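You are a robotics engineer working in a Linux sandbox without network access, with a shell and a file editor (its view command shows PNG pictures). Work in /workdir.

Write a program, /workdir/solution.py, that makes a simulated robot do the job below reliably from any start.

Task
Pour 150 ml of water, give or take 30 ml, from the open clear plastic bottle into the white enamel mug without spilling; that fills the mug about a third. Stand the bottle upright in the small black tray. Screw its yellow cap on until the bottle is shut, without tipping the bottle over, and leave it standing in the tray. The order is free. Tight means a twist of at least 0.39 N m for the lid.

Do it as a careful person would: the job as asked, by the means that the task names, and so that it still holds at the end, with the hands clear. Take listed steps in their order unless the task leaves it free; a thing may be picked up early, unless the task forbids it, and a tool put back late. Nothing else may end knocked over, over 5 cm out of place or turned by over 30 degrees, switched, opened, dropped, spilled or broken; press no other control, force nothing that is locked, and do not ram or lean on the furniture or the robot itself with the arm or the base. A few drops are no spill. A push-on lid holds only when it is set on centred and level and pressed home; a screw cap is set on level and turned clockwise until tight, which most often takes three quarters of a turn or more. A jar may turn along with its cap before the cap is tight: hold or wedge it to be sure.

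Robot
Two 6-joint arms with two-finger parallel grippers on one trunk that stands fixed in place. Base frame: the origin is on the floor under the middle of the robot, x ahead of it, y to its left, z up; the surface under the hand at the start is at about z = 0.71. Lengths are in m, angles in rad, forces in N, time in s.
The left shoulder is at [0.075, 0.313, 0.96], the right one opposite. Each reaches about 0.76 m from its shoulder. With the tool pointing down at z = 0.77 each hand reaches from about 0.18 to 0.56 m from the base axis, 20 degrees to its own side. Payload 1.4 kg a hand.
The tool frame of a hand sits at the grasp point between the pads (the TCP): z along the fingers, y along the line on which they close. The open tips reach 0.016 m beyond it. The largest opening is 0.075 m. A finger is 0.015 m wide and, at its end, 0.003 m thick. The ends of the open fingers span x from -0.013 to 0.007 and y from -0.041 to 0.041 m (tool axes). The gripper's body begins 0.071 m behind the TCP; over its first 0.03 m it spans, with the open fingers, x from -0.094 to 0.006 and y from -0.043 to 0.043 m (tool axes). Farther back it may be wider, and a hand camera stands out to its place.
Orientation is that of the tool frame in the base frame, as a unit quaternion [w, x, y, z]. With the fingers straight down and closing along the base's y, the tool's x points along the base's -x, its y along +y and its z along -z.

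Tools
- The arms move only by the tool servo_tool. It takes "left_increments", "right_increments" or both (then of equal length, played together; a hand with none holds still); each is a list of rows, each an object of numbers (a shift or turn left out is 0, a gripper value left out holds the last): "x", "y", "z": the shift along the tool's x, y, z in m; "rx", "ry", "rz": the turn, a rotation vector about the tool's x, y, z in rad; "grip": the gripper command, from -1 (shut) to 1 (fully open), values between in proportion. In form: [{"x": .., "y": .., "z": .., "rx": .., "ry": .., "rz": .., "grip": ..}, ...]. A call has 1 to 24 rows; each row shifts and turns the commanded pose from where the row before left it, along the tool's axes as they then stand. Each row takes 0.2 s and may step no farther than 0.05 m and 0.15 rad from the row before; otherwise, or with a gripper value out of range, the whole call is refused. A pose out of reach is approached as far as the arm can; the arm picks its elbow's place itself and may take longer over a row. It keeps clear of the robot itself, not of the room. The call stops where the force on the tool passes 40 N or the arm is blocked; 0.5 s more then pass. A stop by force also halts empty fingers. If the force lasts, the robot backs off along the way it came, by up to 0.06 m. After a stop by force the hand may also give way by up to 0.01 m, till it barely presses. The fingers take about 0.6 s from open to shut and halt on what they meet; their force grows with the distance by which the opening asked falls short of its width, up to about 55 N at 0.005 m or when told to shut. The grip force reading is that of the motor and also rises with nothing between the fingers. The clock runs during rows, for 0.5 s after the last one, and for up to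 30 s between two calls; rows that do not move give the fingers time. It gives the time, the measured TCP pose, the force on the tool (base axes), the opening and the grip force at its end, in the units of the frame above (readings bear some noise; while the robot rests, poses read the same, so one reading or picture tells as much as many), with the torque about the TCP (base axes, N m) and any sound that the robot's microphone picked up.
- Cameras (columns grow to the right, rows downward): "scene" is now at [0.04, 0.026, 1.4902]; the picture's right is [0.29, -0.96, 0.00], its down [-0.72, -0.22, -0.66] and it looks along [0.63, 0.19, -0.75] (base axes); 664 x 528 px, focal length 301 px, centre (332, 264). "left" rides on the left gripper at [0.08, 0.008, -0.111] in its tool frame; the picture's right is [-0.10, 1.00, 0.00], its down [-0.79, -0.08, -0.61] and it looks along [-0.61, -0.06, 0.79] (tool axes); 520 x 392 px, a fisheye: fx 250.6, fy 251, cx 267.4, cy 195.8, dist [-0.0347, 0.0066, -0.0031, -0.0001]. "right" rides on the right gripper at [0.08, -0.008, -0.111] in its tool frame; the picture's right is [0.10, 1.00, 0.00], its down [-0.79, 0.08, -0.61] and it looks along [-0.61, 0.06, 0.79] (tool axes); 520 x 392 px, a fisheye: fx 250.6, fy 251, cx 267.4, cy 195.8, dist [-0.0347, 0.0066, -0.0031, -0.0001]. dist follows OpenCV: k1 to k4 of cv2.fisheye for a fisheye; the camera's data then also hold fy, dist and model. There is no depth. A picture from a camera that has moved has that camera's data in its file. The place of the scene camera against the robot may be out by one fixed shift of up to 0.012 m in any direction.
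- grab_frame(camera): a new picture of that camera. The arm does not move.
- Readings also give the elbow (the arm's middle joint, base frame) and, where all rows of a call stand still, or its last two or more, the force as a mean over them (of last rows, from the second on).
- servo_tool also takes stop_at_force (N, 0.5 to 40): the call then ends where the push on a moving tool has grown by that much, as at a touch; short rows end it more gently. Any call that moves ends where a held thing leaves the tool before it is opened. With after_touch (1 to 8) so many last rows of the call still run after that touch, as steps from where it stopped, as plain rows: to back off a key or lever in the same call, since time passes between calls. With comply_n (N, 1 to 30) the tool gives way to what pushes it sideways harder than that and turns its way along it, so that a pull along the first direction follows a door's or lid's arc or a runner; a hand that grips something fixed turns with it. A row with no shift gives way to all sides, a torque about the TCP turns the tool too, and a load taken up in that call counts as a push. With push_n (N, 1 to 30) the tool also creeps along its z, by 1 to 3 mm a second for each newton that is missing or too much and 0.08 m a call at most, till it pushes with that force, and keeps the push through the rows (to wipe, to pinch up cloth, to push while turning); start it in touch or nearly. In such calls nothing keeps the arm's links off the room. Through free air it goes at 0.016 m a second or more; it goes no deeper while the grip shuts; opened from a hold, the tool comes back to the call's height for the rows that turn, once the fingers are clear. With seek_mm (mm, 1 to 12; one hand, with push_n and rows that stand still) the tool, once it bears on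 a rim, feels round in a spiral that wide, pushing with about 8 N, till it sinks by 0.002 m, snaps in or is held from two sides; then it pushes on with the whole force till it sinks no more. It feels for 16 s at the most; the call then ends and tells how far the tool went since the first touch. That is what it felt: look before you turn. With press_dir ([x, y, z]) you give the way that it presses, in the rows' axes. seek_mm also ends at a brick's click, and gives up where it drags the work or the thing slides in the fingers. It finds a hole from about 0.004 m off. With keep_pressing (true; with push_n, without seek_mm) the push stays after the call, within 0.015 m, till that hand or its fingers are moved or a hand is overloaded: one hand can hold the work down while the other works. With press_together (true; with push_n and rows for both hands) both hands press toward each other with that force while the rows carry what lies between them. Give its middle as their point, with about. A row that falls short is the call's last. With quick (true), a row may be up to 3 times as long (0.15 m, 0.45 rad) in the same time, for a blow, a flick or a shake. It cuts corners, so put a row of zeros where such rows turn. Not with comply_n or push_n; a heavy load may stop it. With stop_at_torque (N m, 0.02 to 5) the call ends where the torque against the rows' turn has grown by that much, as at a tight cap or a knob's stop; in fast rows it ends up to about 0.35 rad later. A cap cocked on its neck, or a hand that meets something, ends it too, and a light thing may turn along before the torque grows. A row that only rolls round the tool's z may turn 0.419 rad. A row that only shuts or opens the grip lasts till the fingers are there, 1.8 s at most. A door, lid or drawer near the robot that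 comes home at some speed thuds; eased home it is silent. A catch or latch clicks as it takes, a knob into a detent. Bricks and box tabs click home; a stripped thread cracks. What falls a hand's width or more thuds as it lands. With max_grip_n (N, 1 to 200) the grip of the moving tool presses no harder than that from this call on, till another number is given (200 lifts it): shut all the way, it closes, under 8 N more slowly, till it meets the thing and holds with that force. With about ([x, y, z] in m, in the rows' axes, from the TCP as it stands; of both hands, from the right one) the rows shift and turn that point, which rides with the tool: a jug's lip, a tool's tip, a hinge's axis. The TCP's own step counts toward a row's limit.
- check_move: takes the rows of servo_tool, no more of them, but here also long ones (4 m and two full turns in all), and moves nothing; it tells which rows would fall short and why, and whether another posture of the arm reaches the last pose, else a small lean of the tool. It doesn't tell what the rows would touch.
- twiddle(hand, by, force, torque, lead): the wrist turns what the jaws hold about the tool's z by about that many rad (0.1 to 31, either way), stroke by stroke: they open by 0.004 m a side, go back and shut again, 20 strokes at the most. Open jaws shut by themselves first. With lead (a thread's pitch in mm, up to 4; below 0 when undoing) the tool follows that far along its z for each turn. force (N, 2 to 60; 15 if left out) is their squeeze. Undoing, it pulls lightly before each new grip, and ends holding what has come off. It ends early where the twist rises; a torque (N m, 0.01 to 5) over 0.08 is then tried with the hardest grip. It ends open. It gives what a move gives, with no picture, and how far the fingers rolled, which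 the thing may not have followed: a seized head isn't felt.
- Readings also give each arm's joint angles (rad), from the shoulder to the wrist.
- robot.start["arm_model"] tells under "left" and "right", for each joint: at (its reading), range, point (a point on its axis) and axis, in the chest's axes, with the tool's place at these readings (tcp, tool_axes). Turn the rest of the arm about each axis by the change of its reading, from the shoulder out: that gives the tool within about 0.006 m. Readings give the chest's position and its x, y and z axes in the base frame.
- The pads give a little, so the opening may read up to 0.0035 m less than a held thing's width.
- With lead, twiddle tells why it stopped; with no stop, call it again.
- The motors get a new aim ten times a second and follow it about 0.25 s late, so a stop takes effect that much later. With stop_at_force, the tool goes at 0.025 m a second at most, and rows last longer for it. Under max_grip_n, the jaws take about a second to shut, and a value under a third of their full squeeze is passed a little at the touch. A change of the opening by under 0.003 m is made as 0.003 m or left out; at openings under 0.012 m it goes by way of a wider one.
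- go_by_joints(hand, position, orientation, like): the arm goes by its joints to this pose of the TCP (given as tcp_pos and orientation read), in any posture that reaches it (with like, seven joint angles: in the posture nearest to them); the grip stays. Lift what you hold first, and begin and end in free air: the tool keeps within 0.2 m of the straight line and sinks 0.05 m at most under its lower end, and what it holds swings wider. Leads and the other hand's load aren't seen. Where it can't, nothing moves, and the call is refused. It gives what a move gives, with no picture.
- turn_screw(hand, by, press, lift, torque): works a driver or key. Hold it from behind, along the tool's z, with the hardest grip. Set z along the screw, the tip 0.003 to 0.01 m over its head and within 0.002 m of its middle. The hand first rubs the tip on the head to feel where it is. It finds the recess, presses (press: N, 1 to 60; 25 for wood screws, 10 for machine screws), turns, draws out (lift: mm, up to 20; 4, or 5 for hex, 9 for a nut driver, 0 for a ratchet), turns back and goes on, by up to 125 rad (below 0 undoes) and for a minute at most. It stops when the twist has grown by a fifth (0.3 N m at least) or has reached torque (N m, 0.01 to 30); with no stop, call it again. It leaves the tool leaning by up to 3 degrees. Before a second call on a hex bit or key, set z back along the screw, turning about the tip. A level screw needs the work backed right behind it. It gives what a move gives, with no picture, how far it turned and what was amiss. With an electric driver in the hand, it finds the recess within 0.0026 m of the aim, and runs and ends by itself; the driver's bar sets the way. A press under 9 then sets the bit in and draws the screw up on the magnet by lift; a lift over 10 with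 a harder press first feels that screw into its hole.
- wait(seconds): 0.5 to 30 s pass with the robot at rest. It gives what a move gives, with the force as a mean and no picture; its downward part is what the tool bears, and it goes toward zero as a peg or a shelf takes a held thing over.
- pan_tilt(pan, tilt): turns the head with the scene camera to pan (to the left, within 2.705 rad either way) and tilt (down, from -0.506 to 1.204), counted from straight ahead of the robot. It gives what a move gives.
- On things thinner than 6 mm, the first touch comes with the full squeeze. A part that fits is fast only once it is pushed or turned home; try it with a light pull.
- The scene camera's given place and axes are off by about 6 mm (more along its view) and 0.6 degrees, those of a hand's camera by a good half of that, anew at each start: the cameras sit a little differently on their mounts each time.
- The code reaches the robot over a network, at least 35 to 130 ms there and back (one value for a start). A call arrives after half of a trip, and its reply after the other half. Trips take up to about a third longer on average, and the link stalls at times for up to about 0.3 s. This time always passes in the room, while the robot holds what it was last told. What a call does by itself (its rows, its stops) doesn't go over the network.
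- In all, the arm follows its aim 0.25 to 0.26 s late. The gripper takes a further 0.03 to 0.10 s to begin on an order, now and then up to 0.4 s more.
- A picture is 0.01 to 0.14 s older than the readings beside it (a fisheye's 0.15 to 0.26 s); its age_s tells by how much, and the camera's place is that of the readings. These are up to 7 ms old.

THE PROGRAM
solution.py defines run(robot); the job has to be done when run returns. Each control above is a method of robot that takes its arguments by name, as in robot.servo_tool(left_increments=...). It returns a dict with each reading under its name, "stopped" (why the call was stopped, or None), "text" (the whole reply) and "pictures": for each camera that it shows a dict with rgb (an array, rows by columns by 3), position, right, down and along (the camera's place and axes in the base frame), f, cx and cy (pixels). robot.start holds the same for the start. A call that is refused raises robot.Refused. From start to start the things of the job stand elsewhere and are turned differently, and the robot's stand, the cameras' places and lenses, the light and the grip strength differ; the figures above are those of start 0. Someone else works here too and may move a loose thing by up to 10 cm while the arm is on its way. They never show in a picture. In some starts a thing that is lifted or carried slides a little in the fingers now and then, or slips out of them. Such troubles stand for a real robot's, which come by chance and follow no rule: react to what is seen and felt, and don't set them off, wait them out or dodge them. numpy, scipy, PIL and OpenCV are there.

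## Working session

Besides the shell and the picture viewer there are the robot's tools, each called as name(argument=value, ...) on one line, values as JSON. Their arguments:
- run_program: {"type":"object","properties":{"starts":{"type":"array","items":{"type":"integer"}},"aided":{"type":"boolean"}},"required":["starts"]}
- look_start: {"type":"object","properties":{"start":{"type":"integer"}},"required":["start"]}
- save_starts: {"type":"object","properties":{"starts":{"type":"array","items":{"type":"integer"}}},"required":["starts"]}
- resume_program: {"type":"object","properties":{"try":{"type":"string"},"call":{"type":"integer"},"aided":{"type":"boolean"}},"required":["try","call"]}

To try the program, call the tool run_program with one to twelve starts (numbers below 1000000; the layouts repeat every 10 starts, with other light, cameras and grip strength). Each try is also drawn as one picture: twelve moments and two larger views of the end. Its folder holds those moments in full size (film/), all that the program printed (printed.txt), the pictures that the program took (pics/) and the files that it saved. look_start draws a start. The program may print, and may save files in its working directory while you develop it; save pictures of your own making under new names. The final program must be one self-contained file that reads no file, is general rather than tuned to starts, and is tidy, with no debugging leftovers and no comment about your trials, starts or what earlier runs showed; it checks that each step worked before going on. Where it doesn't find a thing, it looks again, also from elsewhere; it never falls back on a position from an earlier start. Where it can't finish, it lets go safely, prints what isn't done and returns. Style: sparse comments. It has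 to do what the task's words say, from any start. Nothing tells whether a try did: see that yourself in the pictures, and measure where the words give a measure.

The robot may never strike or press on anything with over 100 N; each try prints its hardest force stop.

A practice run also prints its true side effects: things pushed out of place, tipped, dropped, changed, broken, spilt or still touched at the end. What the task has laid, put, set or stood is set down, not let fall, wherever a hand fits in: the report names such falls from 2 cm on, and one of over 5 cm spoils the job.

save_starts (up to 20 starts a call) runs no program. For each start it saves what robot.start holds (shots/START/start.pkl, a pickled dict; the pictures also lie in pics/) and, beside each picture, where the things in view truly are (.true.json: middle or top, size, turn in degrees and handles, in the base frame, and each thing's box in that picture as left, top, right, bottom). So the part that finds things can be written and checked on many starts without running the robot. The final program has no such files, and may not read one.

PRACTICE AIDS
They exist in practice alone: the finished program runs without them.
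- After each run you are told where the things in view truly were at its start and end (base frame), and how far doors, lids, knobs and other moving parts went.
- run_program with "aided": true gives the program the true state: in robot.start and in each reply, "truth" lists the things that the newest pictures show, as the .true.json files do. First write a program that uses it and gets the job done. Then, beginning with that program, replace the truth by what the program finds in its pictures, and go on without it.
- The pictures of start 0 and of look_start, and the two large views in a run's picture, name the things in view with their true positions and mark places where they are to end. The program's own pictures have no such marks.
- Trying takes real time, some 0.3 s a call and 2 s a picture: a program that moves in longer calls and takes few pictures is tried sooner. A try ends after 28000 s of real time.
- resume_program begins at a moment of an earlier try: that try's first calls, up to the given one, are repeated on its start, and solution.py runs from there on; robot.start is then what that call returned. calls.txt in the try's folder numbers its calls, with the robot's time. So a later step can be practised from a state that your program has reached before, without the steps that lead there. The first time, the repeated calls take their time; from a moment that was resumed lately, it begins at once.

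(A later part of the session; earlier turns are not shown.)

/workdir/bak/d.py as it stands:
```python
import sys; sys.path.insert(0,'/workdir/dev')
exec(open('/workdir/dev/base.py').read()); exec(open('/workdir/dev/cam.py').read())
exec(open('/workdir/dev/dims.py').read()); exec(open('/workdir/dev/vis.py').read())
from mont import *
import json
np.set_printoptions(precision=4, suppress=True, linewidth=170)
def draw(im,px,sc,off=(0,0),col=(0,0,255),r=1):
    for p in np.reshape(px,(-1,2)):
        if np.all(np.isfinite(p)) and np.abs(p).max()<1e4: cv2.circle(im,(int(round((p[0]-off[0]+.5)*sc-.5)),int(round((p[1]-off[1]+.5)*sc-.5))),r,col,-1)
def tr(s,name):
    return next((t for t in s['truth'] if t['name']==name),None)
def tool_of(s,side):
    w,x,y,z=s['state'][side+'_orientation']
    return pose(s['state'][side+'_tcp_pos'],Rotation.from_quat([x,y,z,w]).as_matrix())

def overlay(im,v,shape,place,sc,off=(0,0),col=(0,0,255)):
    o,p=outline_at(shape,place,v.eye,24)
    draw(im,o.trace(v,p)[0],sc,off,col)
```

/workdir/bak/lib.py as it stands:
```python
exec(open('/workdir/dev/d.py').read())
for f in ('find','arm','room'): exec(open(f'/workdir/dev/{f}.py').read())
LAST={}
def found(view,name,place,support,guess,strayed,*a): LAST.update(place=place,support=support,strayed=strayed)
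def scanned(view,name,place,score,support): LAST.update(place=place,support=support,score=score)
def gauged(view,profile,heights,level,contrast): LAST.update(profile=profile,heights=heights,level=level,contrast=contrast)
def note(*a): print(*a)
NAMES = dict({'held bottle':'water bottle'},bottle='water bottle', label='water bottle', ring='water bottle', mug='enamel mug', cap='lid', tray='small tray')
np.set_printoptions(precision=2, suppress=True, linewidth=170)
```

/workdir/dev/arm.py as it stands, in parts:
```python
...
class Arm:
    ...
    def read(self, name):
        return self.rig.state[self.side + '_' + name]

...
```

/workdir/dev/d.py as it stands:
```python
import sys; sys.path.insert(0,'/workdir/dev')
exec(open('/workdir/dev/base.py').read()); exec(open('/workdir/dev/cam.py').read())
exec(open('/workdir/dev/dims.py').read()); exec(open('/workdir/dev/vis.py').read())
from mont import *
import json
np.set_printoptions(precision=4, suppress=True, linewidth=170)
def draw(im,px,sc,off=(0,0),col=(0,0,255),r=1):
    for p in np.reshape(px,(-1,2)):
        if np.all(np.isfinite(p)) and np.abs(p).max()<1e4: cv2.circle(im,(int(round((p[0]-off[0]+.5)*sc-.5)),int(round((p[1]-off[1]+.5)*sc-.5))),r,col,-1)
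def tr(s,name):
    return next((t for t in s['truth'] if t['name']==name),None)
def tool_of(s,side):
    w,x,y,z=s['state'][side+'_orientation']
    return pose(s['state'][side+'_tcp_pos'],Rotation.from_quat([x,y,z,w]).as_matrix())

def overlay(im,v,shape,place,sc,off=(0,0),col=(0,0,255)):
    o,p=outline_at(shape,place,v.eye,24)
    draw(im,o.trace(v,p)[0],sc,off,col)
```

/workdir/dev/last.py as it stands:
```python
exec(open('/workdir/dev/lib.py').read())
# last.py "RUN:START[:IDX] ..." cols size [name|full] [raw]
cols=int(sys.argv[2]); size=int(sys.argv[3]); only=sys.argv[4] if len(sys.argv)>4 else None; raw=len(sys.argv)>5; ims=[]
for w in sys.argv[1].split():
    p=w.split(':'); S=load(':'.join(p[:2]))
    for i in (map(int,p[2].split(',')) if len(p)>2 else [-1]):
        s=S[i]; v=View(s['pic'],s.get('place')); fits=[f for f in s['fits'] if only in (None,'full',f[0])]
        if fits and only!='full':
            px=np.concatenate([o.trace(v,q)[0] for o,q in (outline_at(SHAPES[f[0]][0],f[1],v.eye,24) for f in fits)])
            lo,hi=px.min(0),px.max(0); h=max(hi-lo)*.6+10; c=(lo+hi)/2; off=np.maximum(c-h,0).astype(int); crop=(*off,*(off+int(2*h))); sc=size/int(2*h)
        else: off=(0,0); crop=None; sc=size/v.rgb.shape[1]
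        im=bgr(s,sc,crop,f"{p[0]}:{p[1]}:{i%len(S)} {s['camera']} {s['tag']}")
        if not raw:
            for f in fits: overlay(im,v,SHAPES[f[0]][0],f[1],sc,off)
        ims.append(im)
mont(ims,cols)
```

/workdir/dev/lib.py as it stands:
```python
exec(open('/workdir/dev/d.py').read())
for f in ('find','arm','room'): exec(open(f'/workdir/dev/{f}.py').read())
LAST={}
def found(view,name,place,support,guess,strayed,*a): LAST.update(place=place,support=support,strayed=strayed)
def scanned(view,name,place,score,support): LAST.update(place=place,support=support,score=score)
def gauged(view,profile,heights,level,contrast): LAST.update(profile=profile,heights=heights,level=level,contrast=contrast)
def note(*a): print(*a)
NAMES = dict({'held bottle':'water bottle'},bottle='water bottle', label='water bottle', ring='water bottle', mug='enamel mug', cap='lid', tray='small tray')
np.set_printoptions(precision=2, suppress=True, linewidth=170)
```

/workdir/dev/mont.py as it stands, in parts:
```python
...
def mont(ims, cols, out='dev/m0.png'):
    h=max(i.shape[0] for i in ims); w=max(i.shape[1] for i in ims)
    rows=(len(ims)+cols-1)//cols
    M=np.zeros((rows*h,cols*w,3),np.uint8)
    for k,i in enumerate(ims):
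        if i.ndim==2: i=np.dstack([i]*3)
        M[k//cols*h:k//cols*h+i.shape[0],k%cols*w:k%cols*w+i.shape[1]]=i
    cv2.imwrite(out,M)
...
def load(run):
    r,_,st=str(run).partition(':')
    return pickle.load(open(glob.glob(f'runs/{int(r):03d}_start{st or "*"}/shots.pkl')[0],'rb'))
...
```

run_program(starts=[1,2,4,5,6,7,8,9], aided=true)

```text
start 1: the program crashed; ended at 33 s after 19 calls; force stops 0; side effects: none; picture: runs/024_start1/film.png
truly, at the start (base frame, m): water bottle middle [0.521, 0.209, 0.816], turned -91.0 degrees; enamel mug middle [0.72, -0.045, 0.75], turned -90.0 degrees; small tray middle [0.523, 0.005, 0.725], turned 9.0 degrees; scrap scale tare button middle [0.479, -0.27, 0.729], slid to -0.0 (shut 0.0, open 0.002); finished copper bundle middle [0.55, -0.41, 0.737], turned -105.0 degrees; scrap scale middle [0.565, -0.215, 0.719], turned -90.0 degrees; copper bin middle [0.57, -0.405, 0.752], turned -90.0 degrees; finished copper bundle middle [0.635, -0.4, 0.737], turned -80.0 degrees; plastic bin middle [0.57, -0.575, 0.752], turned -90.0 degrees; copper wire ball middle [0.471, 0.537, 0.728], turned -62.0 degrees; plain winding frame middle [0.55, 0.631, 0.791], turned -53.0 degrees
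truly, at the end (base frame, m): water bottle middle [0.521, 0.209, 0.816], turned -91.0 degrees; enamel mug middle [0.72, -0.045, 0.75], turned -90.0 degrees; small tray middle [0.523, 0.005, 0.725], turned 9.0 degrees; lid middle [0.67, 0.08, 0.716], turned -90.0 degrees; scrap scale tare button middle [0.479, -0.27, 0.729], slid to -0.0 (shut 0.0, open 0.002); finished copper bundle middle [0.55, -0.41, 0.737], turned -105.0 degrees; copper bin middle [0.57, -0.405, 0.752], turned -90.0 degrees; copper wire ball middle [0.471, 0.537, 0.728], turned -62.0 degrees; plastic bin middle [0.57, -0.575, 0.752], turned -90.0 degrees; finished copper bundle middle [0.635, -0.4, 0.737], turned -80.0 degrees; scrap scale middle [0.565, -0.215, 0.719], turned -90.0 degrees
truly, parts that move: scrap scale tare button slides from 0 (shut) to 2 (open) mm: -0 at the start, -0 to -0 on the way, -0 at the end
Traceback (most recent call last):
  File "solution.py", line 1251, in run
    job.fill_mug()
    ~~~~~~~~~~~~^^
  File "solution.py", line 1039, in fill_mug
    self.take_bottle(self.other(arm))
    ~~~~~~~~~~~~~~~~^^^^^^^^^^^^^^^^^
  File "solution.py", line 1022, in take_bottle
    self.grip_bottle(arm, self.bottle_grip(arm, self.things['bottle'], self.bottle_weight)[1])
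    ~~~~~~~~~~~~~~~~^^^^^^^^^^^^^^^^^^^^^^^^^^^^^^^^^^^^^^^^^^^^^^^^^^^^^^^^^^^^^^^^^^^^^^^^^^
  File "solution.py", line 921, in grip_bottle
    self.close_on_bottle(arm, bottle, yaw)
    ~~~~~~~~~~~~~~~~~~~~^^^^^^^^^^^^^^^^^^
  File "solution.py", line 928, in close_on_bottle
    bottle = headed(self.see(arm, 'label', bottle, 0.01, 0.03), yaw)
                    ~~~~~~~~^^^^^^^^^^^^^^^^^^^^^^^^^^^^^^^^^^
  File "solution.py", line 899, in see
    raise Trouble(f'the {arm.side} camera does not see the {name} where it should be')
<run_path>.Trouble: the left camera does not see the label where it should be

start 2: the program crashed; ended at 36 s after 21 calls; force stops 0; side effects: none; picture: runs/024_start2/film.png
truly, at the start (base frame, m): water bottle middle [0.524, 0.126, 0.816], turned 86.0 degrees; enamel mug middle [0.618, -0.137, 0.75], turned 88.0 degrees; small tray middle [0.473, -0.071, 0.725], turned -105.0 degrees; scrap scale tare button middle [0.429, -0.37, 0.729], slid to -0.0 (shut 0.0, open 0.002); scrap scale middle [0.515, -0.315, 0.719], turned -90.0 degrees; finished copper bundle middle [0.5, -0.51, 0.737], turned -105.0 degrees; copper bin middle [0.52, -0.505, 0.752], turned -90.0 degrees; finished copper bundle middle [0.585, -0.5, 0.737], turned -80.0 degrees; lid middle [0.62, -0.02, 0.716], turned -90.0 degrees; pliers handle middle [0.769, -0.262, 0.721], turned to 0.0 degrees (shut 0.0, open 32.0); plastic bin middle [0.52, -0.675, 0.752], turned -90.0 degrees; copper wire ball middle [0.421, 0.437, 0.728], turned -62.0 degrees; combination pliers middle [0.815, -0.272, 0.72], turned -138.0 degrees
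truly, at the end (base frame, m): water bottle middle [0.53, 0.127, 0.817], turned 84.0 degrees; enamel mug middle [0.618, -0.137, 0.75], turned 88.0 degrees; small tray middle [0.473, -0.071, 0.725], turned -105.0 degrees; lid middle [0.62, -0.02, 0.716], turned -90.0 degrees; scrap scale tare button middle [0.429, -0.37, 0.729], slid to -0.0 (shut 0.0, open 0.002); finished copper bundle middle [0.5, -0.51, 0.737], turned -105.0 degrees; copper bin middle [0.52, -0.505, 0.752], turned -90.0 degrees; scrap scale middle [0.515, -0.315, 0.719], turned -90.0 degrees; copper wire ball middle [0.421, 0.437, 0.728], turned -62.0 degrees; finished copper bundle middle [0.585, -0.5, 0.737], turned -80.0 degrees; copper wire middle [0.557, 0.494, 0.771]; plain winding frame middle [0.5, 0.531, 0.791], turned -53.0 degrees; plastic bin middle [0.52, -0.675, 0.752], turned -90.0 degrees
truly, parts that move: scrap scale tare button slides from 0 (shut) to 2 (open) mm: -0 at the start, -0 to -0 on the way, -0 at the end; pliers handle turns from 0 (shut) to 32 (open) degrees: 0 at the start, 0 to 0 on the way, 0 at the end
Traceback (most recent call last):
  File "solution.py", line 1251, in run
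    job.fill_mug()
    ~~~~~~~~~~~~^^
  File "solution.py", line 1039, in fill_mug
    self.take_bottle(self.other(arm))
    ~~~~~~~~~~~~~~~~^^^^^^^^^^^^^^^^^
  File "solution.py", line 1024, in take_bottle
    self.lift_bottle()
    ~~~~~~~~~~~~~~~~^^
  File "solution.py", line 956, in lift_bottle
    arm.move(shifted(arm.goal, 0.06 * UP), shifted(arm.goal, (CARRY_HEIGHT + 0.02) * UP + 0.02 * inward),
    ~~~~~~~~^^^^^^^^^^^^^^^^^^^^^^^^^^^^^^^^^^^^^^^^^^^^^^^^^^^^^^^^^^^^^^^^^^^^^^^^^^^^^^^^^^^^^^^^^^^^^
  File "solution.py", line 588, in move
    self.play(rows)
    ~~~~~~~~~^^^^^^
  File "solution.py", line 608, in play
    raise Trouble(f'the {self.side} arm stopped: {stopped}')
<run_path>.Trouble: the left arm stopped: stopped in row 5 (left hand): the held thing left the tool; the commanded pose is now the measured one

start 4: the program ran to its end; ended at 356 s after 287 calls; force stops 0; side effects: none; picture: runs/024_start4/film.png
truly, at the start (base frame, m): water bottle middle [0.651, -0.007, 0.816], turned 175.0 degrees; enamel mug middle [0.72, -0.195, 0.75], turned -90.0 degrees; small tray middle [0.507, 0.011, 0.725], turned -1.0 degrees; copper wire ball middle [0.471, 0.387, 0.728], turned -62.0 degrees; plain winding frame middle [0.55, 0.481, 0.791], turned -53.0 degrees; nearly stripped stator middle [0.583, 0.506, 0.791], turned -53.0 degrees; copper wire middle [0.607, 0.443, 0.771]; scrap scale tare button middle [0.479, -0.42, 0.729], slid to -0.0 (shut 0.0, open 0.002); terminal winding frame middle [0.616, 0.531, 0.792], turned -53.0 degrees
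truly, at the end (base frame, m): water bottle middle [0.503, 0.008, 0.82], turned -162.0 degrees; enamel mug middle [0.72, -0.195, 0.75], turned -90.0 degrees; small tray middle [0.508, 0.009, 0.725], turned -1.0 degrees; copper wire ball middle [0.471, 0.387, 0.728], turned -62.0 degrees; scrap scale tare button middle [0.479, -0.42, 0.729], slid to -0.0 (shut 0.0, open 0.002); plain winding frame middle [0.55, 0.481, 0.791], turned -53.0 degrees; nearly stripped stator middle [0.583, 0.506, 0.791], turned -53.0 degrees; copper wire middle [0.607, 0.443, 0.771]; scrap scale middle [0.565, -0.365, 0.719], turned -90.0 degrees; terminal winding frame middle [0.616, 0.531, 0.792], turned -53.0 degrees; finished copper bundle middle [0.55, -0.56, 0.737], turned -105.0 degrees; copper bin middle [0.57, -0.555, 0.752], turned -90.0 degrees; lid middle [0.503, 0.008, 0.924], turned 47.0 degrees
truly, parts that move: scrap scale tare button slides from 0 (shut) to 2 (open) mm: -0 at the start, -0 to -0 on the way, -0 at the end; pliers handle turns from 0 (shut) to 32 (open) degrees: 0 at the start, 0 to 0 on the way, 0 at the end

start 5: the program crashed; ended at 322 s after 277 calls; force stops 0; side effects: water bottle is still touched; picture: runs/024_start5/film.png
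truly, at the start (base frame, m): water bottle middle [0.547, 0.179, 0.816], turned -58.0 degrees; enamel mug middle [0.72, -0.145, 0.75], turned -90.0 degrees; small tray middle [0.527, 0.026, 0.725], turned -75.0 degrees; scrap scale tare button middle [0.479, -0.37, 0.729], slid to -0.0 (shut 0.0, open 0.002); scrap scale middle [0.565, -0.315, 0.719], turned -90.0 degrees; finished copper bundle middle [0.55, -0.51, 0.737], turned -105.0 degrees; copper bin middle [0.57, -0.505, 0.752], turned -90.0 degrees; finished copper bundle middle [0.635, -0.5, 0.737], turned -80.0 degrees; lid middle [0.67, -0.02, 0.716], turned -90.0 degrees; copper wire ball middle [0.471, 0.437, 0.728], turned -62.0 degrees; plastic bin middle [0.57, -0.675, 0.752], turned -90.0 degrees
truly, at the end (base frame, m): water bottle middle [0.495, 0.032, 0.82], turned -98.0 degrees; enamel mug middle [0.72, -0.145, 0.75], turned -90.0 degrees; small tray middle [0.527, 0.024, 0.725], turned -75.0 degrees; scrap scale middle [0.565, -0.315, 0.719], turned -90.0 degrees; spring clip middle [0.863, 0.108, 0.726], turned -60.0 degrees; pliers handle middle [0.819, -0.262, 0.721], turned to 0.0 degrees (shut 0.0, open 32.0)
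truly, parts that move: scrap scale tare button slides from 0 (shut) to 2 (open) mm: -0 at the start, -0 to -0 on the way, -0 at the end; pliers handle turns from 0 (shut) to 32 (open) degrees: 0 at the start, 0 to 0 on the way, 0 at the end
Traceback (most recent call last):
  File "solution.py", line 1252, in run
    job.close_bottle()
    ~~~~~~~~~~~~~~~~^^
  File "solution.py", line 1168, in close_bottle
    bottle = self.seat_cap(capper, yaw)
  File "solution.py", line 1206, in seat_cap
    arm.move(over(0.218), speed=0.03, rate=0.4, track=False)
    ~~~~~~~~^^^^^^^^^^^^^^^^^^^^^^^^^^^^^^^^^^^^^^^^^^^^^^^^
  File "solution.py", line 588, in move
    self.play(rows)
    ~~~~~~~~~^^^^^^
  File "solution.py", line 608, in play
    raise Trouble(f'the {self.side} arm stopped: {stopped}')
<run_path>.Trouble: the right arm stopped: stopped in row 2 (right hand): the held thing left the tool; the commanded pose is now the measured one

start 6: the program crashed; ended at 41 s after 28 calls; force stops 0; side effects: none; picture: runs/024_start6/film.png
truly, at the start (base frame, m): water bottle middle [0.453, 0.178, 0.816], turned -29.0 degrees; enamel mug middle [0.607, -0.116, 0.75], turned -77.0 degrees; small tray middle [0.486, 0.049, 0.725], turned -175.0 degrees; scrap scale tare button middle [0.429, -0.37, 0.729], slid to -0.0 (shut 0.0, open 0.002); scrap scale middle [0.515, -0.315, 0.719], turned -90.0 degrees; finished copper bundle middle [0.5, -0.51, 0.737], turned -105.0 degrees; copper bin middle [0.52, -0.505, 0.752], turned -90.0 degrees; finished copper bundle middle [0.585, -0.5, 0.737], turned -80.0 degrees; copper wire ball middle [0.421, 0.437, 0.728], turned -62.0 degrees; plain winding frame middle [0.5, 0.531, 0.791], turned -53.0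 degrees; nearly stripped stator middle [0.533, 0.556, 0.791], turned -53.0 degrees; lid middle [0.62, -0.02, 0.716], turned -90.0 degrees; pliers handle middle [0.769, -0.262, 0.721], turned to 0.0 degrees (shut 0.0, open 32.0); terminal winding frame middle [0.566, 0.581, 0.792], turned -53.0 degrees; copper wire middle [0.557, 0.494, 0.771]; plastic bin middle [0.52, -0.675, 0.752], turned -90.0 degrees
truly, at the end (base frame, m): water bottle middle [0.463, 0.174, 0.816], turned -31.0 degrees; enamel mug middle [0.607, -0.116, 0.75], turned -77.0 degrees; small tray middle [0.486, 0.049, 0.725], turned -175.0 degrees; scrap scale tare button middle [0.429, -0.37, 0.729], slid to -0.0 (shut 0.0, open 0.002); copper wire ball middle [0.421, 0.437, 0.728], turned -62.0 degrees; lid middle [0.62, -0.02, 0.716], turned -90.0 degrees; finished copper bundle middle [0.5, -0.51, 0.737], turned -105.0 degrees; copper bin middle [0.52, -0.505, 0.752], turned -90.0 degrees; scrap scale middle [0.515, -0.315, 0.719], turned -90.0 degrees; copper wire middle [0.557, 0.494, 0.771]; plain winding frame middle [0.5, 0.531, 0.791], turned -53.0 degrees; finished copper bundle middle [0.585, -0.5, 0.737], turned -80.0 degrees; nearly stripped stator middle [0.533, 0.556, 0.791], turned -53.0 degrees; spring clip middle [0.813, 0.108, 0.726], turned -60.0 degrees; terminal winding frame middle [0.566, 0.581, 0.792], turned -53.0 degrees; plastic bin middle [0.52, -0.675, 0.752], turned -90.0 degrees
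truly, parts that move: scrap scale tare button slides from 0 (shut) to 2 (open) mm: -0 at the start, -0 to -0 on the way, -0 at the end; pliers handle turns from 0 (shut) to 32 (open) degrees: 0 at the start, 0 to 0 on the way, 0 at the end
Traceback (most recent call last):
  File "solution.py", line 1251, in run
    job.fill_mug()
    ~~~~~~~~~~~~^^
  File "solution.py", line 1040, in fill_mug
    self.take_bottle(arm)
    ~~~~~~~~~~~~~~~~^^^^^
  File "solution.py", line 1024, in take_bottle
    self.lift_bottle()
    ~~~~~~~~~~~~~~~~^^
  File "solution.py", line 956, in lift_bottle
    arm.move(shifted(arm.goal, 0.06 * UP), shifted(arm.goal, (CARRY_HEIGHT + 0.02) * UP + 0.02 * inward),
    ~~~~~~~~^^^^^^^^^^^^^^^^^^^^^^^^^^^^^^^^^^^^^^^^^^^^^^^^^^^^^^^^^^^^^^^^^^^^^^^^^^^^^^^^^^^^^^^^^^^^^
  File "solution.py", line 588, in move
    self.play(rows)
    ~~~~~~~~~^^^^^^
  File "solution.py", line 608, in play
    raise Trouble(f'the {self.side} arm stopped: {stopped}')
<run_path>.Trouble: the left arm stopped: stopped in row 5 (left hand): the held thing left the tool; the commanded pose is now the measured one

start 7: the program ran to its end; ended at 407 s after 310 calls; force stops 0; side effects: none; picture: runs/024_start7/film.png
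truly, at the start (base frame, m): water bottle middle [0.533, 0.28, 0.816], turned 174.0 degrees; enamel mug middle [0.72, -0.045, 0.75], turned -90.0 degrees; small tray middle [0.525, 0.017, 0.725], turned 59.0 degrees; scrap scale tare button middle [0.479, -0.27, 0.729], slid to -0.0 (shut 0.0, open 0.002); finished copper bundle middle [0.55, -0.41, 0.737], turned -105.0 degrees; scrap scale middle [0.565, -0.215, 0.719], turned -90.0 degrees; copper bin middle [0.57, -0.405, 0.752], turned -90.0 degrees; finished copper bundle middle [0.635, -0.4, 0.737], turned -80.0 degrees; plastic bin middle [0.57, -0.575, 0.752], turned -90.0 degrees
truly, at the end (base frame, m): water bottle middle [0.511, 0.028, 0.82], turned 110.0 degrees; enamel mug middle [0.72, -0.045, 0.75], turned -90.0 degrees; small tray middle [0.525, 0.017, 0.725], turned 59.0 degrees; copper wire ball middle [0.471, 0.537, 0.728], turned -62.0 degrees; scrap scale tare button middle [0.479, -0.27, 0.729], slid to -0.0 (shut 0.0, open 0.002); finished copper bundle middle [0.55, -0.41, 0.737], turned -105.0 degrees; copper bin middle [0.57, -0.405, 0.752], turned -90.0 degrees; plain winding frame middle [0.55, 0.631, 0.791], turned -53.0 degrees; copper wire middle [0.607, 0.594, 0.771]; nearly stripped stator middle [0.583, 0.656, 0.791], turned -53.0 degrees; scrap scale middle [0.565, -0.215, 0.719], turned -90.0 degrees; plastic bin middle [0.57, -0.575, 0.752], turned -90.0 degrees; lid middle [0.511, 0.028, 0.924], turned 22.0 degrees; finished copper bundle middle [0.635, -0.4, 0.737], turned -80.0 degrees; terminal winding frame middle [0.616, 0.681, 0.792], turned -53.0 degrees
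truly, parts that move: scrap scale tare button slides from 0 (shut) to 2 (open) mm: -0 at the start, -0 to -0 on the way, -0 at the end; pliers handle turns from 0 (shut) to 32 (open) degrees: 0 at the start, 0 to 0 on the way, 0 at the end

start 8: the program crashed; ended at 109 s after 72 calls; force stops 0; side effects: water bottle is still touched; picture: runs/024_start8/film.png
truly, at the start (base frame, m): water bottle middle [0.533, 0.135, 0.816], turned -18.0 degrees; enamel mug middle [0.72, -0.095, 0.75], turned -90.0 degrees; small tray middle [0.543, -0.087, 0.725], turned -7.0 degrees; scrap scale tare button middle [0.479, -0.32, 0.729], slid to -0.0 (shut 0.0, open 0.002); scrap scale middle [0.565, -0.265, 0.719], turned -90.0 degrees; finished copper bundle middle [0.55, -0.46, 0.737], turned -105.0 degrees; copper bin middle [0.57, -0.455, 0.752], turned -90.0 degrees; finished copper bundle middle [0.635, -0.45, 0.737], turned -80.0 degrees; copper wire ball middle [0.471, 0.487, 0.728], turned -62.0 degrees; plastic bin middle [0.57, -0.625, 0.752], turned -90.0 degrees; plain winding frame middle [0.55, 0.581, 0.791], turned -53.0 degrees; nearly stripped stator middle [0.583, 0.606, 0.791], turned -53.0 degrees; copper wire middle [0.607, 0.544, 0.771]
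truly, at the end (base frame, m): water bottle middle [0.694, -0.178, 0.909], turned -95.0 degrees; enamel mug middle [0.72, -0.095, 0.75], turned -90.0 degrees; small tray middle [0.543, -0.087, 0.725], turned -7.0 degrees; lid middle [0.67, 0.03, 0.716], turned -90.0 degrees; pliers handle middle [0.819, -0.212, 0.721], turned to 0.0 degrees (shut 0.0, open 32.0); scrap scale middle [0.565, -0.265, 0.719], turned -90.0 degrees; combination pliers middle [0.865, -0.222, 0.72], turned -138.0 degrees; spring clip middle [0.863, 0.158, 0.726], turned -60.0 degrees; finished copper bundle middle [0.635, -0.45, 0.737], turned -80.0 degrees; copper bin middle [0.57, -0.455, 0.752], turned -90.0 degrees; hammer middle [0.875, -0.41, 0.726], turned 2.0 degrees
truly, parts that move: scrap scale tare button slides from 0 (shut) to 2 (open) mm: -0 at the start, -0 to -0 on the way, -0 at the end; pliers handle turns from 0 (shut) to 32 (open) degrees: 0 at the start, 0 to 0 on the way, 0 at the end
Traceback (most recent call last):
  File "solution.py", line 1251, in run
    job.fill_mug()
    ~~~~~~~~~~~~^^
  File "solution.py", line 1041, in fill_mug
    self.pour_water(arm, self.other(arm))
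    ~~~~~~~~~~~~~~~^^^^^^^^^^^^^^^^^^^^^^
  File "solution.py", line 1080, in pour_water
    self.measure_bottle(view)
    ~~~~~~~~~~~~~~~~~~~^^^^^^
  File "solution.py", line 1048, in measure_bottle
    raise Trouble('the bottle is not in the fingers as it should be')
<run_path>.Trouble: the bottle is not in the fingers as it should be

start 9: the program crashed; ended at 211 s after 170 calls; force stops 1, the hardest at 40 N; side effects: none; picture: runs/024_start9/film.png
truly, at the start (base frame, m): water bottle middle [0.555, 0.235, 0.816], turned 69.0 degrees; enamel mug middle [0.72, -0.045, 0.75], turned -90.0 degrees; small tray middle [0.495, -0.004, 0.725], turned 94.0 degrees; scrap scale tare button middle [0.479, -0.27, 0.729], slid to -0.0 (shut 0.0, open 0.002); finished copper bundle middle [0.55, -0.41, 0.737], turned -105.0 degrees; scrap scale middle [0.565, -0.215, 0.719], turned -90.0 degrees; copper bin middle [0.57, -0.405, 0.752], turned -90.0 degrees; finished copper bundle middle [0.635, -0.4, 0.737], turned -80.0 degrees; plastic bin middle [0.57, -0.575, 0.752], turned -90.0 degrees; copper wire ball middle [0.471, 0.537, 0.728], turned -62.0 degrees
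truly, at the end (base frame, m): water bottle middle [0.505, -0.014, 0.82], turned 0.0 degrees; enamel mug middle [0.72, -0.045, 0.75], turned -90.0 degrees; small tray middle [0.498, -0.003, 0.725], turned 94.0 degrees; lid middle [0.67, 0.08, 0.716], turned -90.0 degrees; spring clip middle [0.863, 0.208, 0.726], turned -60.0 degrees; pliers handle middle [0.819, -0.162, 0.721], turned to 0.0 degrees (shut 0.0, open 32.0); scrap scale middle [0.565, -0.215, 0.719], turned -90.0 degrees; scrap scale tare button middle [0.479, -0.27, 0.729], slid to -0.0 (shut 0.0, open 0.002); finished copper bundle middle [0.55, -0.41, 0.737], turned -105.0 degrees; copper bin middle [0.57, -0.405, 0.752], turned -90.0 degrees; combination pliers middle [0.865, -0.172, 0.72], turned -138.0 degrees; plastic bin middle [0.57, -0.575, 0.752], turned -90.0 degrees; finished copper bundle middle [0.635, -0.4, 0.737], turned -80.0 degrees
truly, parts that move: scrap scale tare button slides from 0 (shut) to 2 (open) mm: -0 at the start, -0 to -0 on the way, -0 at the end; pliers handle turns from 0 (shut) to 32 (open) degrees: 0 at the start, 0 to 0 on the way, 0 at the end
Traceback (most recent call last):
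  File "solution.py", line 1252, in run
    job.close_bottle()
    ~~~~~~~~~~~~~~~~^^
  File "solution.py", line 1160, in close_bottle
    self.fetch_cap()
    ~~~~~~~~~~~~~~^^
  File "solution.py", line 1120, in fetch_cap
    self.grip_cap(arm, *self.cap_grip(arm, ('bottle',) * aside)[1:])
    ~~~~~~~~~~~~~^^^^^^^^^^^^^^^^^^^^^^^^^^^^^^^^^^^^^^^^^^^^^^^^^^^
  File "solution.py", line 1139, in grip_cap
    arm.settle(stand_off(0), tries=2)
    ~~~~~~~~~~^^^^^^^^^^^^^^^^^^^^^^^
  File "solution.py", line 615, in settle
    self.move(t, speed=0.05)
    ~~~~~~~~~^^^^^^^^^^^^^^^
  File "solution.py", line 588, in move
    self.play(rows)
    ~~~~~~~~~^^^^^^
  File "solution.py", line 608, in play
    raise Trouble(f'the {self.side} arm stopped: {stopped}')
<run_path>.Trouble: the left arm stopped: stopped in row 2 (left hand): the force on the tool passed its limit at 40 N (the readings are from after the stop); the commanded pose is now the measured one
```

```bash
cd /workdir; for s in 1 2 6; do echo == $s; tail -n 9 runs/024_start$s/log.txt; done; echo == 8; tail -n 26 runs/024_start8/log.txt; echo == 9; tail -n 14 runs/024_start9/log.txt; tail -n 5 runs/024_start9/calls.txt | cut -c1-400;  python3 dev/last.py "024:1:-1,-2 024:8:-1,-2 024:9:-1,-2" 3 520 full
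```

```text
== 1
[8s c4 p0]   scan tray [519.28  13.62] score 0.48 [1.   0.45 1.   0.99] err [-3.72  8.62]
[8s c4 p0]   scan bottle [519.83 218.4 ] score 0.60 [0.78 0.73 0.87 0.85] err [-1.17  9.4 ]
[8s c4 p0]   scan mug [719.02 -21.16] score 0.47 [0.74 0.54 0.83] err [-0.98 23.84]
[8s c4 p0] plans [('left', np.float64(0.028), np.float64(-0.006)), ('right', np.float64(-0.007), np.float64(0.008))]
[20s c8 p1] mount left [ 4.61 -0.5   1.1 ] [0.56 1.   1.   1.  ]
[20s c8 p1]   bottle [524.75 208.03 831.23] moved [  4.92 -10.37  -8.77] sup [0.48 0.63 0.97 0.93] stray 0.3
[20s c8 p1] align left [-4.92 10.37  8.77]
[24s c11 p2]   bottle [521.49 219.88 843.05] moved [1.66 1.48 3.05] sup [0.59 0.59 0.74 0.74] stray 0.2
[28s c15 p3]   label [534.5  221.63 806.12] moved [13.76  1.02  3.05] sup [0.62 0.4  0.5 ] stray 1.4
== 2
[9s c4 p0]   scan bottle [541.84 126.74] score 0.41 [0.9  0.17 0.9  0.66] err [17.84  0.74]
[9s c4 p0]   scan mug [ 633.69 -159.33] score 0.53 [0.63 0.61 0.86] err [ 15.69 -22.33]
[9s c4 p0] plans [('left', np.float64(0.028), np.float64(-0.006)), ('right', np.float64(0.007), np.float64(0.02))]
[21s c8 p1]   bottle [527.8  125.14 832.24] moved [-14.05  -1.6   -7.76] sup [0.59 1.   1.   0.96] stray 0.4
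[21s c8 p1] align left [14.05  1.6   7.76]
[24s c11 p2]   bottle [543.52 126.39 841.67] moved [ 1.68 -0.36  1.67] sup [0.6  0.99 0.79 0.57] stray 0.1
[31s c18 p3]   label [542.76 126.29 802.96] moved [-0.28  0.54  1.28] sup [0.84 1.   0.65] stray 0.1
[32s c19 p3] gripped left [548.35 126.7  820.56] err [1.14 0.05 0.94] W 0.12 lead 5 w 0.059 ('true', [0.524, 0.125, 0.817], 0)
[36s c21 p3] !! servo_tool stopped in row 5 (left hand): the held thing left the tool; the commanded pose is now the measured one None
== 6
[8s c4 p0]   scan mug [624.31 -91.02] score 0.50 [0.72 0.63 0.86] err [17.31 24.98]
[8s c4 p0] plans [('left', np.float64(0.027), np.float64(0.019)), ('right', np.float64(0.009), np.float64(0.02))]
[20s c8 p1]   bottle [449.26 174.85 849.46] moved [-21.88 -14.65   9.46] sup [0.46 0.86 0.99 0.83] stray 0.5
[20s c8 p1] align left [21.88 14.65 -9.46]
[23s c11 p2]   bottle [468.43 192.09 837.77] moved [-2.71  2.59 -2.23] sup [0.48 0.93 0.85 0.78] stray 0.2
[30s c18 p3]   label [471.26 187.92 797.25] moved [ 0.72 -0.95 -0.71] sup [0.82 1.   0.73] stray 0.1
[34s c23 p4]   label [470.5  187.01 797.47] moved [-0.75 -0.91  0.22] sup [0.81 0.95 0.64] stray 0.1
[37s c26 p4] gripped left [472.58 189.55 815.64] err [-1.19 -0.16  0.23] W -0.01 lead 3 w 0.0588 ('true', [0.453, 0.178, 0.817], 0)
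[41s c28 p4] !! servo_tool stopped in row 5 (left hand): the held thing left the tool; the commanded pose is now the measured one None
== 8
[38s c26 p5]   scan mug [730.54 -78.35] score 0.50 [0.73 0.66 0.94] err [10.54 16.65]
[38s c27 p6]   ring [ 437.84  227.24 1034.92] moved [-9.52 -5.8   0.03] sup [0.81] stray 0.2
[38s c27 p6] align left [-7.33 -1.32  9.89]
[44s c29 p7]   ring [ 549.42  -83.77 1019.11] moved [-0.51  0.7  -0.03] sup [0.84] stray 0.0
[44s c29 p7] align left [-7.83 -0.62  9.86]
[44s c29 p7]   tray [551.12 -83.18 724.99] moved [ 0.12  0.31 -0.01] sup [0.6  0.49 0.05 0.04] stray 0.0
[45s c31 p8]   held bottle [550.05 -85.01 910.68] moved [ 0.01  0.01 -0.04] sup [0.74 0.99 0.69] stray 0.0
[47s c32 p8] over tray left [556.37 -81.42 870.66] err [ 0.56  2.21 -0.29] W 4.30 lead 37 w 0.0599 ('true', [0.55, -0.081, 0.863], 3)
[48s c33 p8] over tray left [554.57 -86.02 837.36] err [-1.24 -2.39  1.41] W 4.22 lead 40 w 0.0599 ('true', [0.55, -0.083, 0.83], 3)
[53s c36 p8] down left [555.97 -89.32 827.66] err [-0.3 -0.2 -0.5] W -0.39 lead 7 w 0.0599 ('true', [0.553, -0.086, 0.821], 3)
[65s c44 p9]   scan tray [551.08 -83.48] score 0.21 [1.   0.87 0.35 0.18] err [8.08 3.52]
[65s c44 p9]   scan bottle [569.26 -81.01] score 0.66 [0.85 0.56 0.79 0.98] err [12.26  0.99]
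[65s c44 p9]   scan mug [729.95 -78.01] score 0.27 [0.67 0.55 0.59] err [ 9.95 16.99]
[76s c48 p10] mount right [-0.68  0.09  1.89] [0.44 1.   0.85 1.  ]
[76s c48 p10]   bottle [554.21 -81.42 856.72] moved [-15.04  -0.41  13.22] sup [0.84 0.64 0.96 1.  ] stray 0.4
[76s c48 p10] align right [ 15.04   0.41 -13.22]
[78s c51 p11] mount right [-0.71  0.07  1.94] [0.49 1.   0.87 1.  ]
[78s c51 p11]   bottle [566.81 -79.09 845.57] moved [-2.45  1.92  2.07] sup [0.74 0.66 0.96 0.86] stray 0.2
[83s c55 p12] mount right [-0.45  0.21  0.93] [0.03 0.67 0.84 1.  ]
[83s c55 p12]   label [565.15 -76.15 804.22] moved [-2.68  1.37 -1.39] sup [0.82 1.   0.87] stray 0.3
[86s c60 p13] mount right [ 0.33 -0.72 -3.17] [0.59 1.   0.58 1.  ]
[86s c60 p13]   label [565.73 -77.21 804.32] moved [ 0.58 -1.06  0.1 ] sup [0.79 0.88 0.75] stray 0.1
[88s c61 p13] gripped right [566.94 -73.89 822.08] err [-0.55 -0.25 -0.25] W 0.16 lead 8 w 0.0603 ('true', [0.556, -0.082, 0.821], 0)
[91s c63 p13] lifted right [537.34 -86.89 917.68] err [-2.33 -0.5  -4.4 ] W 3.83 lead 30 w 0.0603 ('true', [0.525, -0.093, 0.916], 1)
[103s c68 p14]   mug [710.39 -83.21 788.67] moved [-19.57  -5.2    8.67] sup [0.93 1.   0.57] stray 0.5
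[108s c71 p15]   held bottle [ 695.73 -187.23  900.76] moved [-2.03 -0.25 -0.54] sup [0.   0.99 0.68] stray 0.2
== 9
[166s c139 p46]   tray [508.41 -14.04 724.99] moved [ 0.45 -7.49 -0.01] sup [0.   0.93 0.29 0.3 ] stray 0.9
[167s c141 p47]   held bottle [507.25  -2.63 909.91] moved [-0.06 -0.08 -0.09] sup [0.87 1.   0.49] stray 0.0
[169s c142 p47] over tray right [512.9   -4.71 880.95] err [-0.87  0.38  0.65] W 2.82 lead 21 w 0.0588 ('true', [0.498, -0.009, 0.866], 3)
[170s c143 p47] over tray right [513.1   -5.41 845.95] err [-0.67 -0.32  0.65] W 3.01 lead 27 w 0.0588 ('true', [0.498, -0.01, 0.831], 4)
[174s c146 p47] down right [516.8   -3.71 835.55] err [ 0.5  0.4 -0.4] W -0.46 lead 4 w 0.0588 ('true', [0.502, -0.009, 0.821], 3)
[187s c154 p48]   scan tray [509.79  -5.56] score 0.32 [0.16 0.99 0.64 0.5 ] err [11.79 -2.56]
[187s c154 p48]   scan bottle [523.58 -16.08] score 0.48 [0.91 0.   0.79 0.88] err [18.58 -2.08]
[187s c154 p48]   scan mug [736.23 -34.45] score 0.34 [0.48 0.4  0.79] err [16.23 10.55]
[187s c154 p48]   scan cap [684.79  78.1 ] score 0.74 [0.84 0.79 0.73] None None
[197s c157 p49]   cap [712.65  68.18 715.66] moved [27.86 -9.92 -0.34] sup [0.98 1.   1.  ] stray 0.7
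[197s c157 p49] align left [  0.6   11.67 -20.13]
[200s c160 p50]   cap [679.49  82.23 710.33] moved [-5.48  4.22 -5.67] sup [0.99 1.   1.  ] stray 0.5
[206s c167 p51]   cap [686.06  77.81 711.08] moved [ 6.25 -4.28  0.73] sup [0.85 0.98 0.92] stray 0.8
[208s c168 p51] !! servo_tool stopped in row 2 (left hand): the force on the tool passed its limit at 40 N (the readings are from after the stop); the commanded pose is now the measured one None
166 206.2 s wait
167 206.3 s grab_frame
168 207.9 s servo_tool
169 208.7 s servo_tool
170 210.5 s servo_tool
```

View /workdir/dev/m0.png

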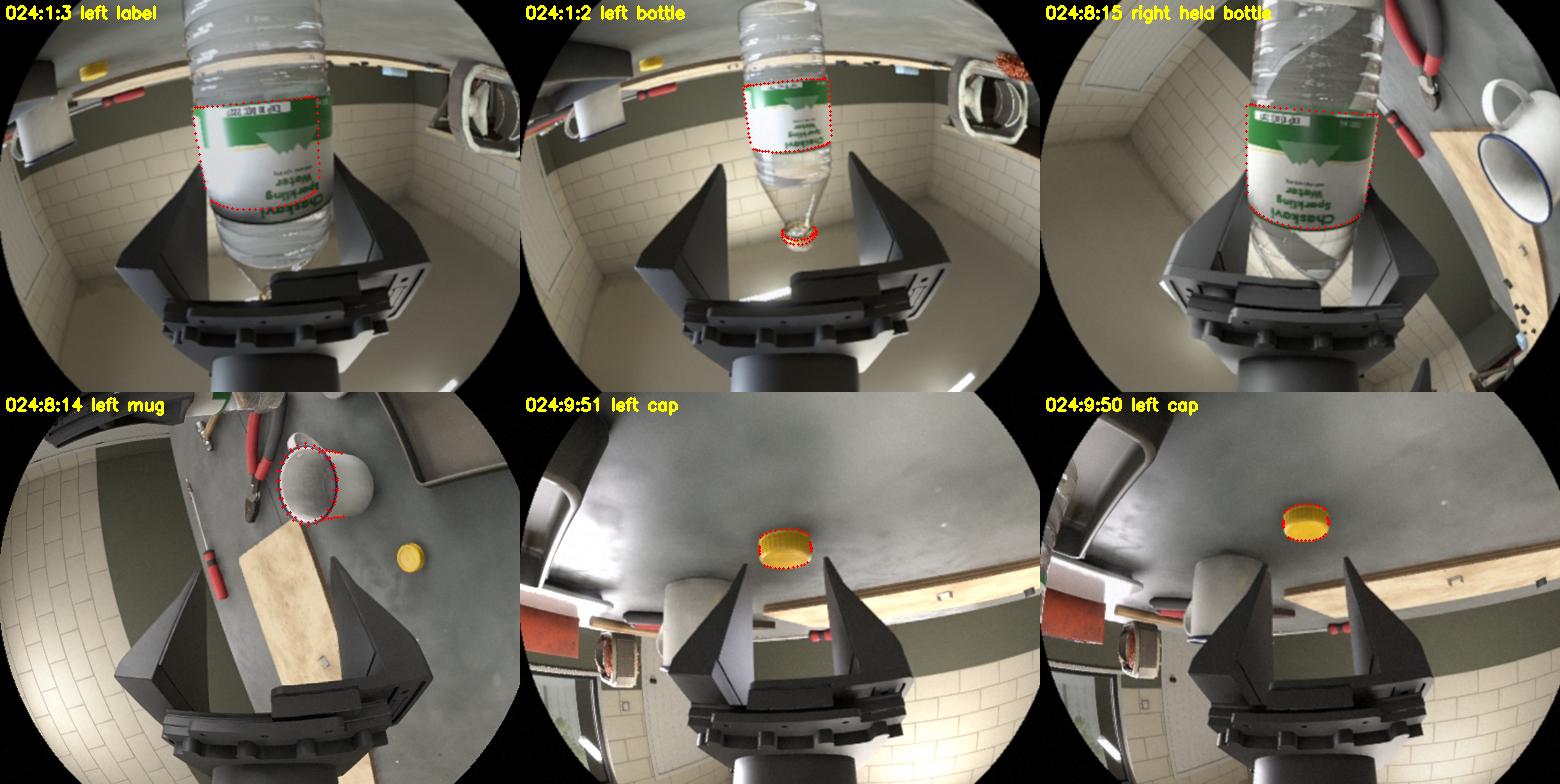

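```bash
cd /workdir; ls runs/024_start2 runs/024_start2/film; cat runs/024_start2/calls.txt | tail -n 5; python3 - <<'EOF'
exec(open('/workdir/dev/lib.py').read())
s=load('024:9')[-1]; print({k:v for k,v in s['state'].items() if k.startswith('left')})
import cv2,glob
ims=[cv2.imread(f) for f in sorted(glob.glob('runs/024_start2/film/*'))[-3:]+sorted(glob.glob('runs/024_start9/film/*'))[-3:]]
print([i.shape for i in ims]); mont([cv2.resize(i,(640,int(640*i.shape[0]/i.shape[1]))) for i in ims],3)
EOF
```

```text
runs/024_start2:
calls.txt
film
film.png
log.txt
pics
printed.txt
shots.pkl
solution.py

runs/024_start2/film:
00_0s.png
01_7s.png
02_7s.png
03_9s.png
04_18s.png
05_18s.png
06_24s.png
07_24s.png
08_30s.png
09_36s.png
10_36s.png
11_36s.png
17 30.7 s wait
18 30.8 s grab_frame
19 32.5 s servo_tool
20 33.9 s servo_tool
21 35.9 s servo_tool
{'left_tcp_pos': [0.6768, 0.0694, 0.7543], 'left_orientation': [0.353, 0.17, 0.918, -0.066], 'left_ft_force': [-8.8, 3.8, 1.9], 'left_wrist_torque': [-0.03, -0.05, 0.0], 'left_gripper_width': 0.0449, 'left_gripper_force': 0.1, 'left_joint angles': [0.356, 1.415, 0.0, 0.55, 0.442, 1.566, -0.007], 'left_elbow': [0.323, 0.2021, 1.0012], "left joints allow a turn about the tool's z of": [2.094, -2.094], 'left_mean force': [-15.16, 5.48, 2.81]}
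[(400, 640, 3), (400, 640, 3), (400, 640, 3), (400, 640, 3), (400, 640, 3), (400, 640, 3)]
```

View /workdir/dev/m0.png

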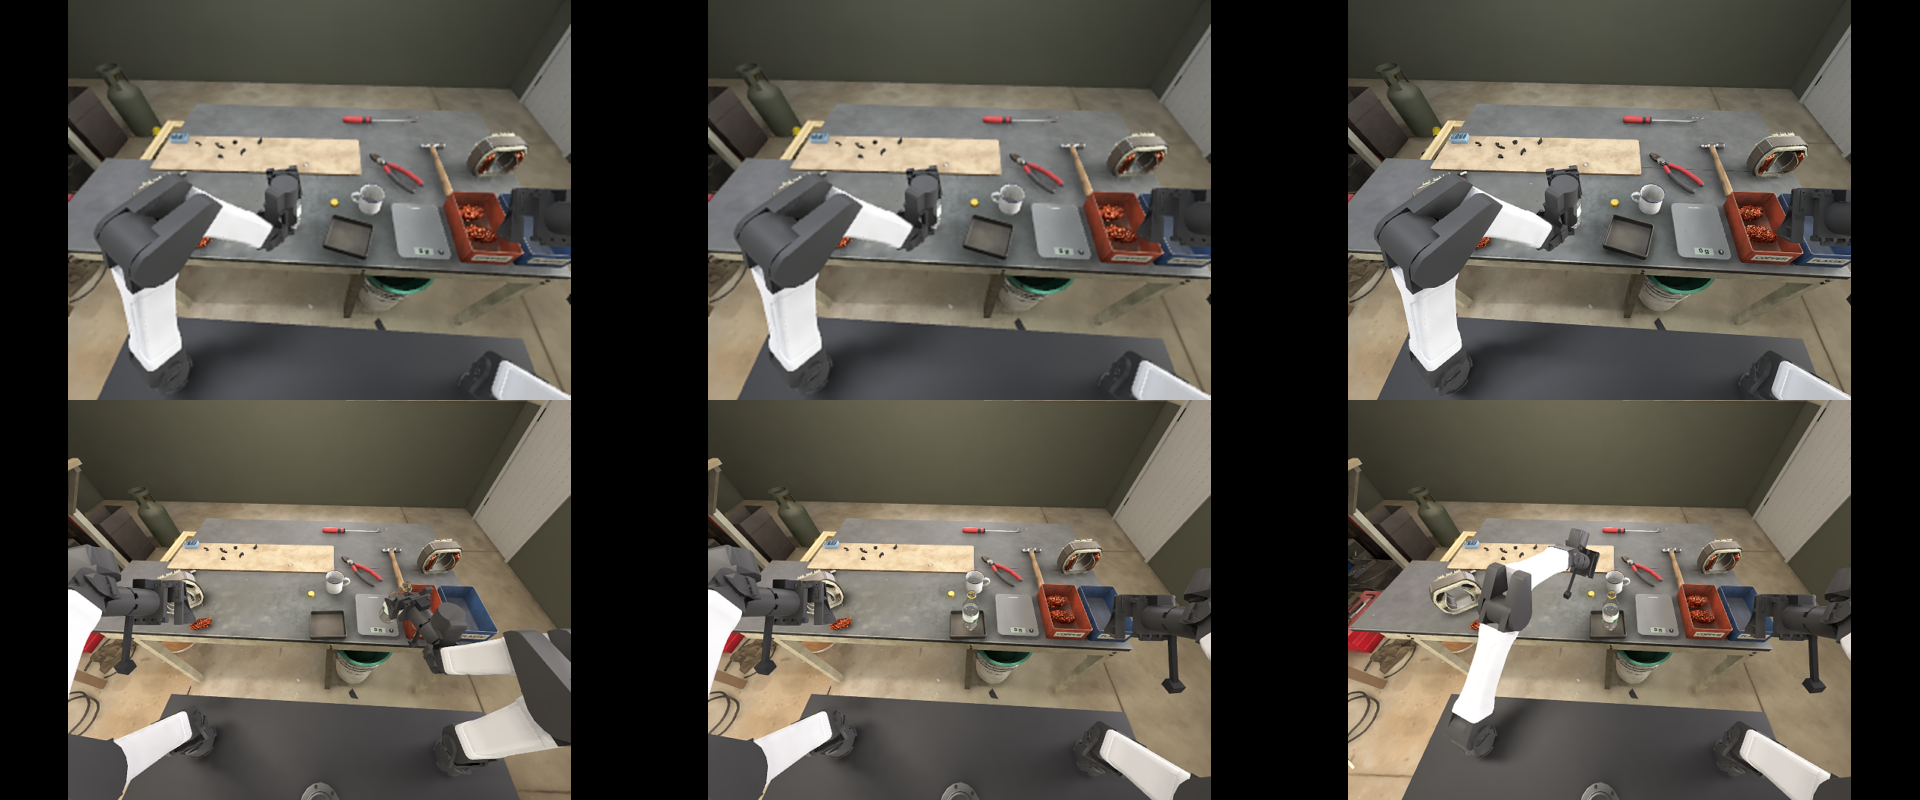

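```bash
cd /workdir; grep -h "cap plans" runs/024_start*/log.txt | sed 's/np.float64//g'; cat > solution.py <<'EOF'
import numpy as np, cv2
def run(robot):
    up=np.array([-np.cos(.21),0,-np.sin(.21)]); ims=[]
    def show(r,tag):
        p=robot.grab_frame(camera='left'); b=[t for t in p['truth'] if t['name']=='water bottle'][0]
        print(tag,r['left_tcp_pos'],r['left_gripper_width'],r['left_gripper_force'],b['centre'],b['tilt'],r['stopped'],r.get('sound')); ims.append(p['pictures']['left']['rgb'][:,:,::-1])
    show(robot.wait(seconds=.5),'0')
    for k in range(7):
        r=robot.servo_tool(left_increments=[dict(zip('xyz',(up*.008).tolist()))]*2); show(r,k)
    cv2.imwrite('m.png',np.vstack([np.hstack(ims[:4]),np.hstack(ims[4:])]))
EOF
```

```text
[157s c134 p44] cap plans [((-0.045), 0, False), ((-0.047), 0, True), ((0.025), 1, False), ((0.017), 1, True)]
[165s c152 p54] cap plans [((-0.008), 0, False), ((-0.01), 0, True), ((0.015), 1, False), ((0.007), 1, True)]
[174s c139 p47] cap plans [((0.016), 0, False), ((0.014), 0, True), ((-0.026), 1, False), ((-0.034), 1, True)]
[154s c131 p42] cap plans [((0.029), 0, False), ((0.027), 0, True), ((-0.04), 1, False), ((-0.048), 1, True)]
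```

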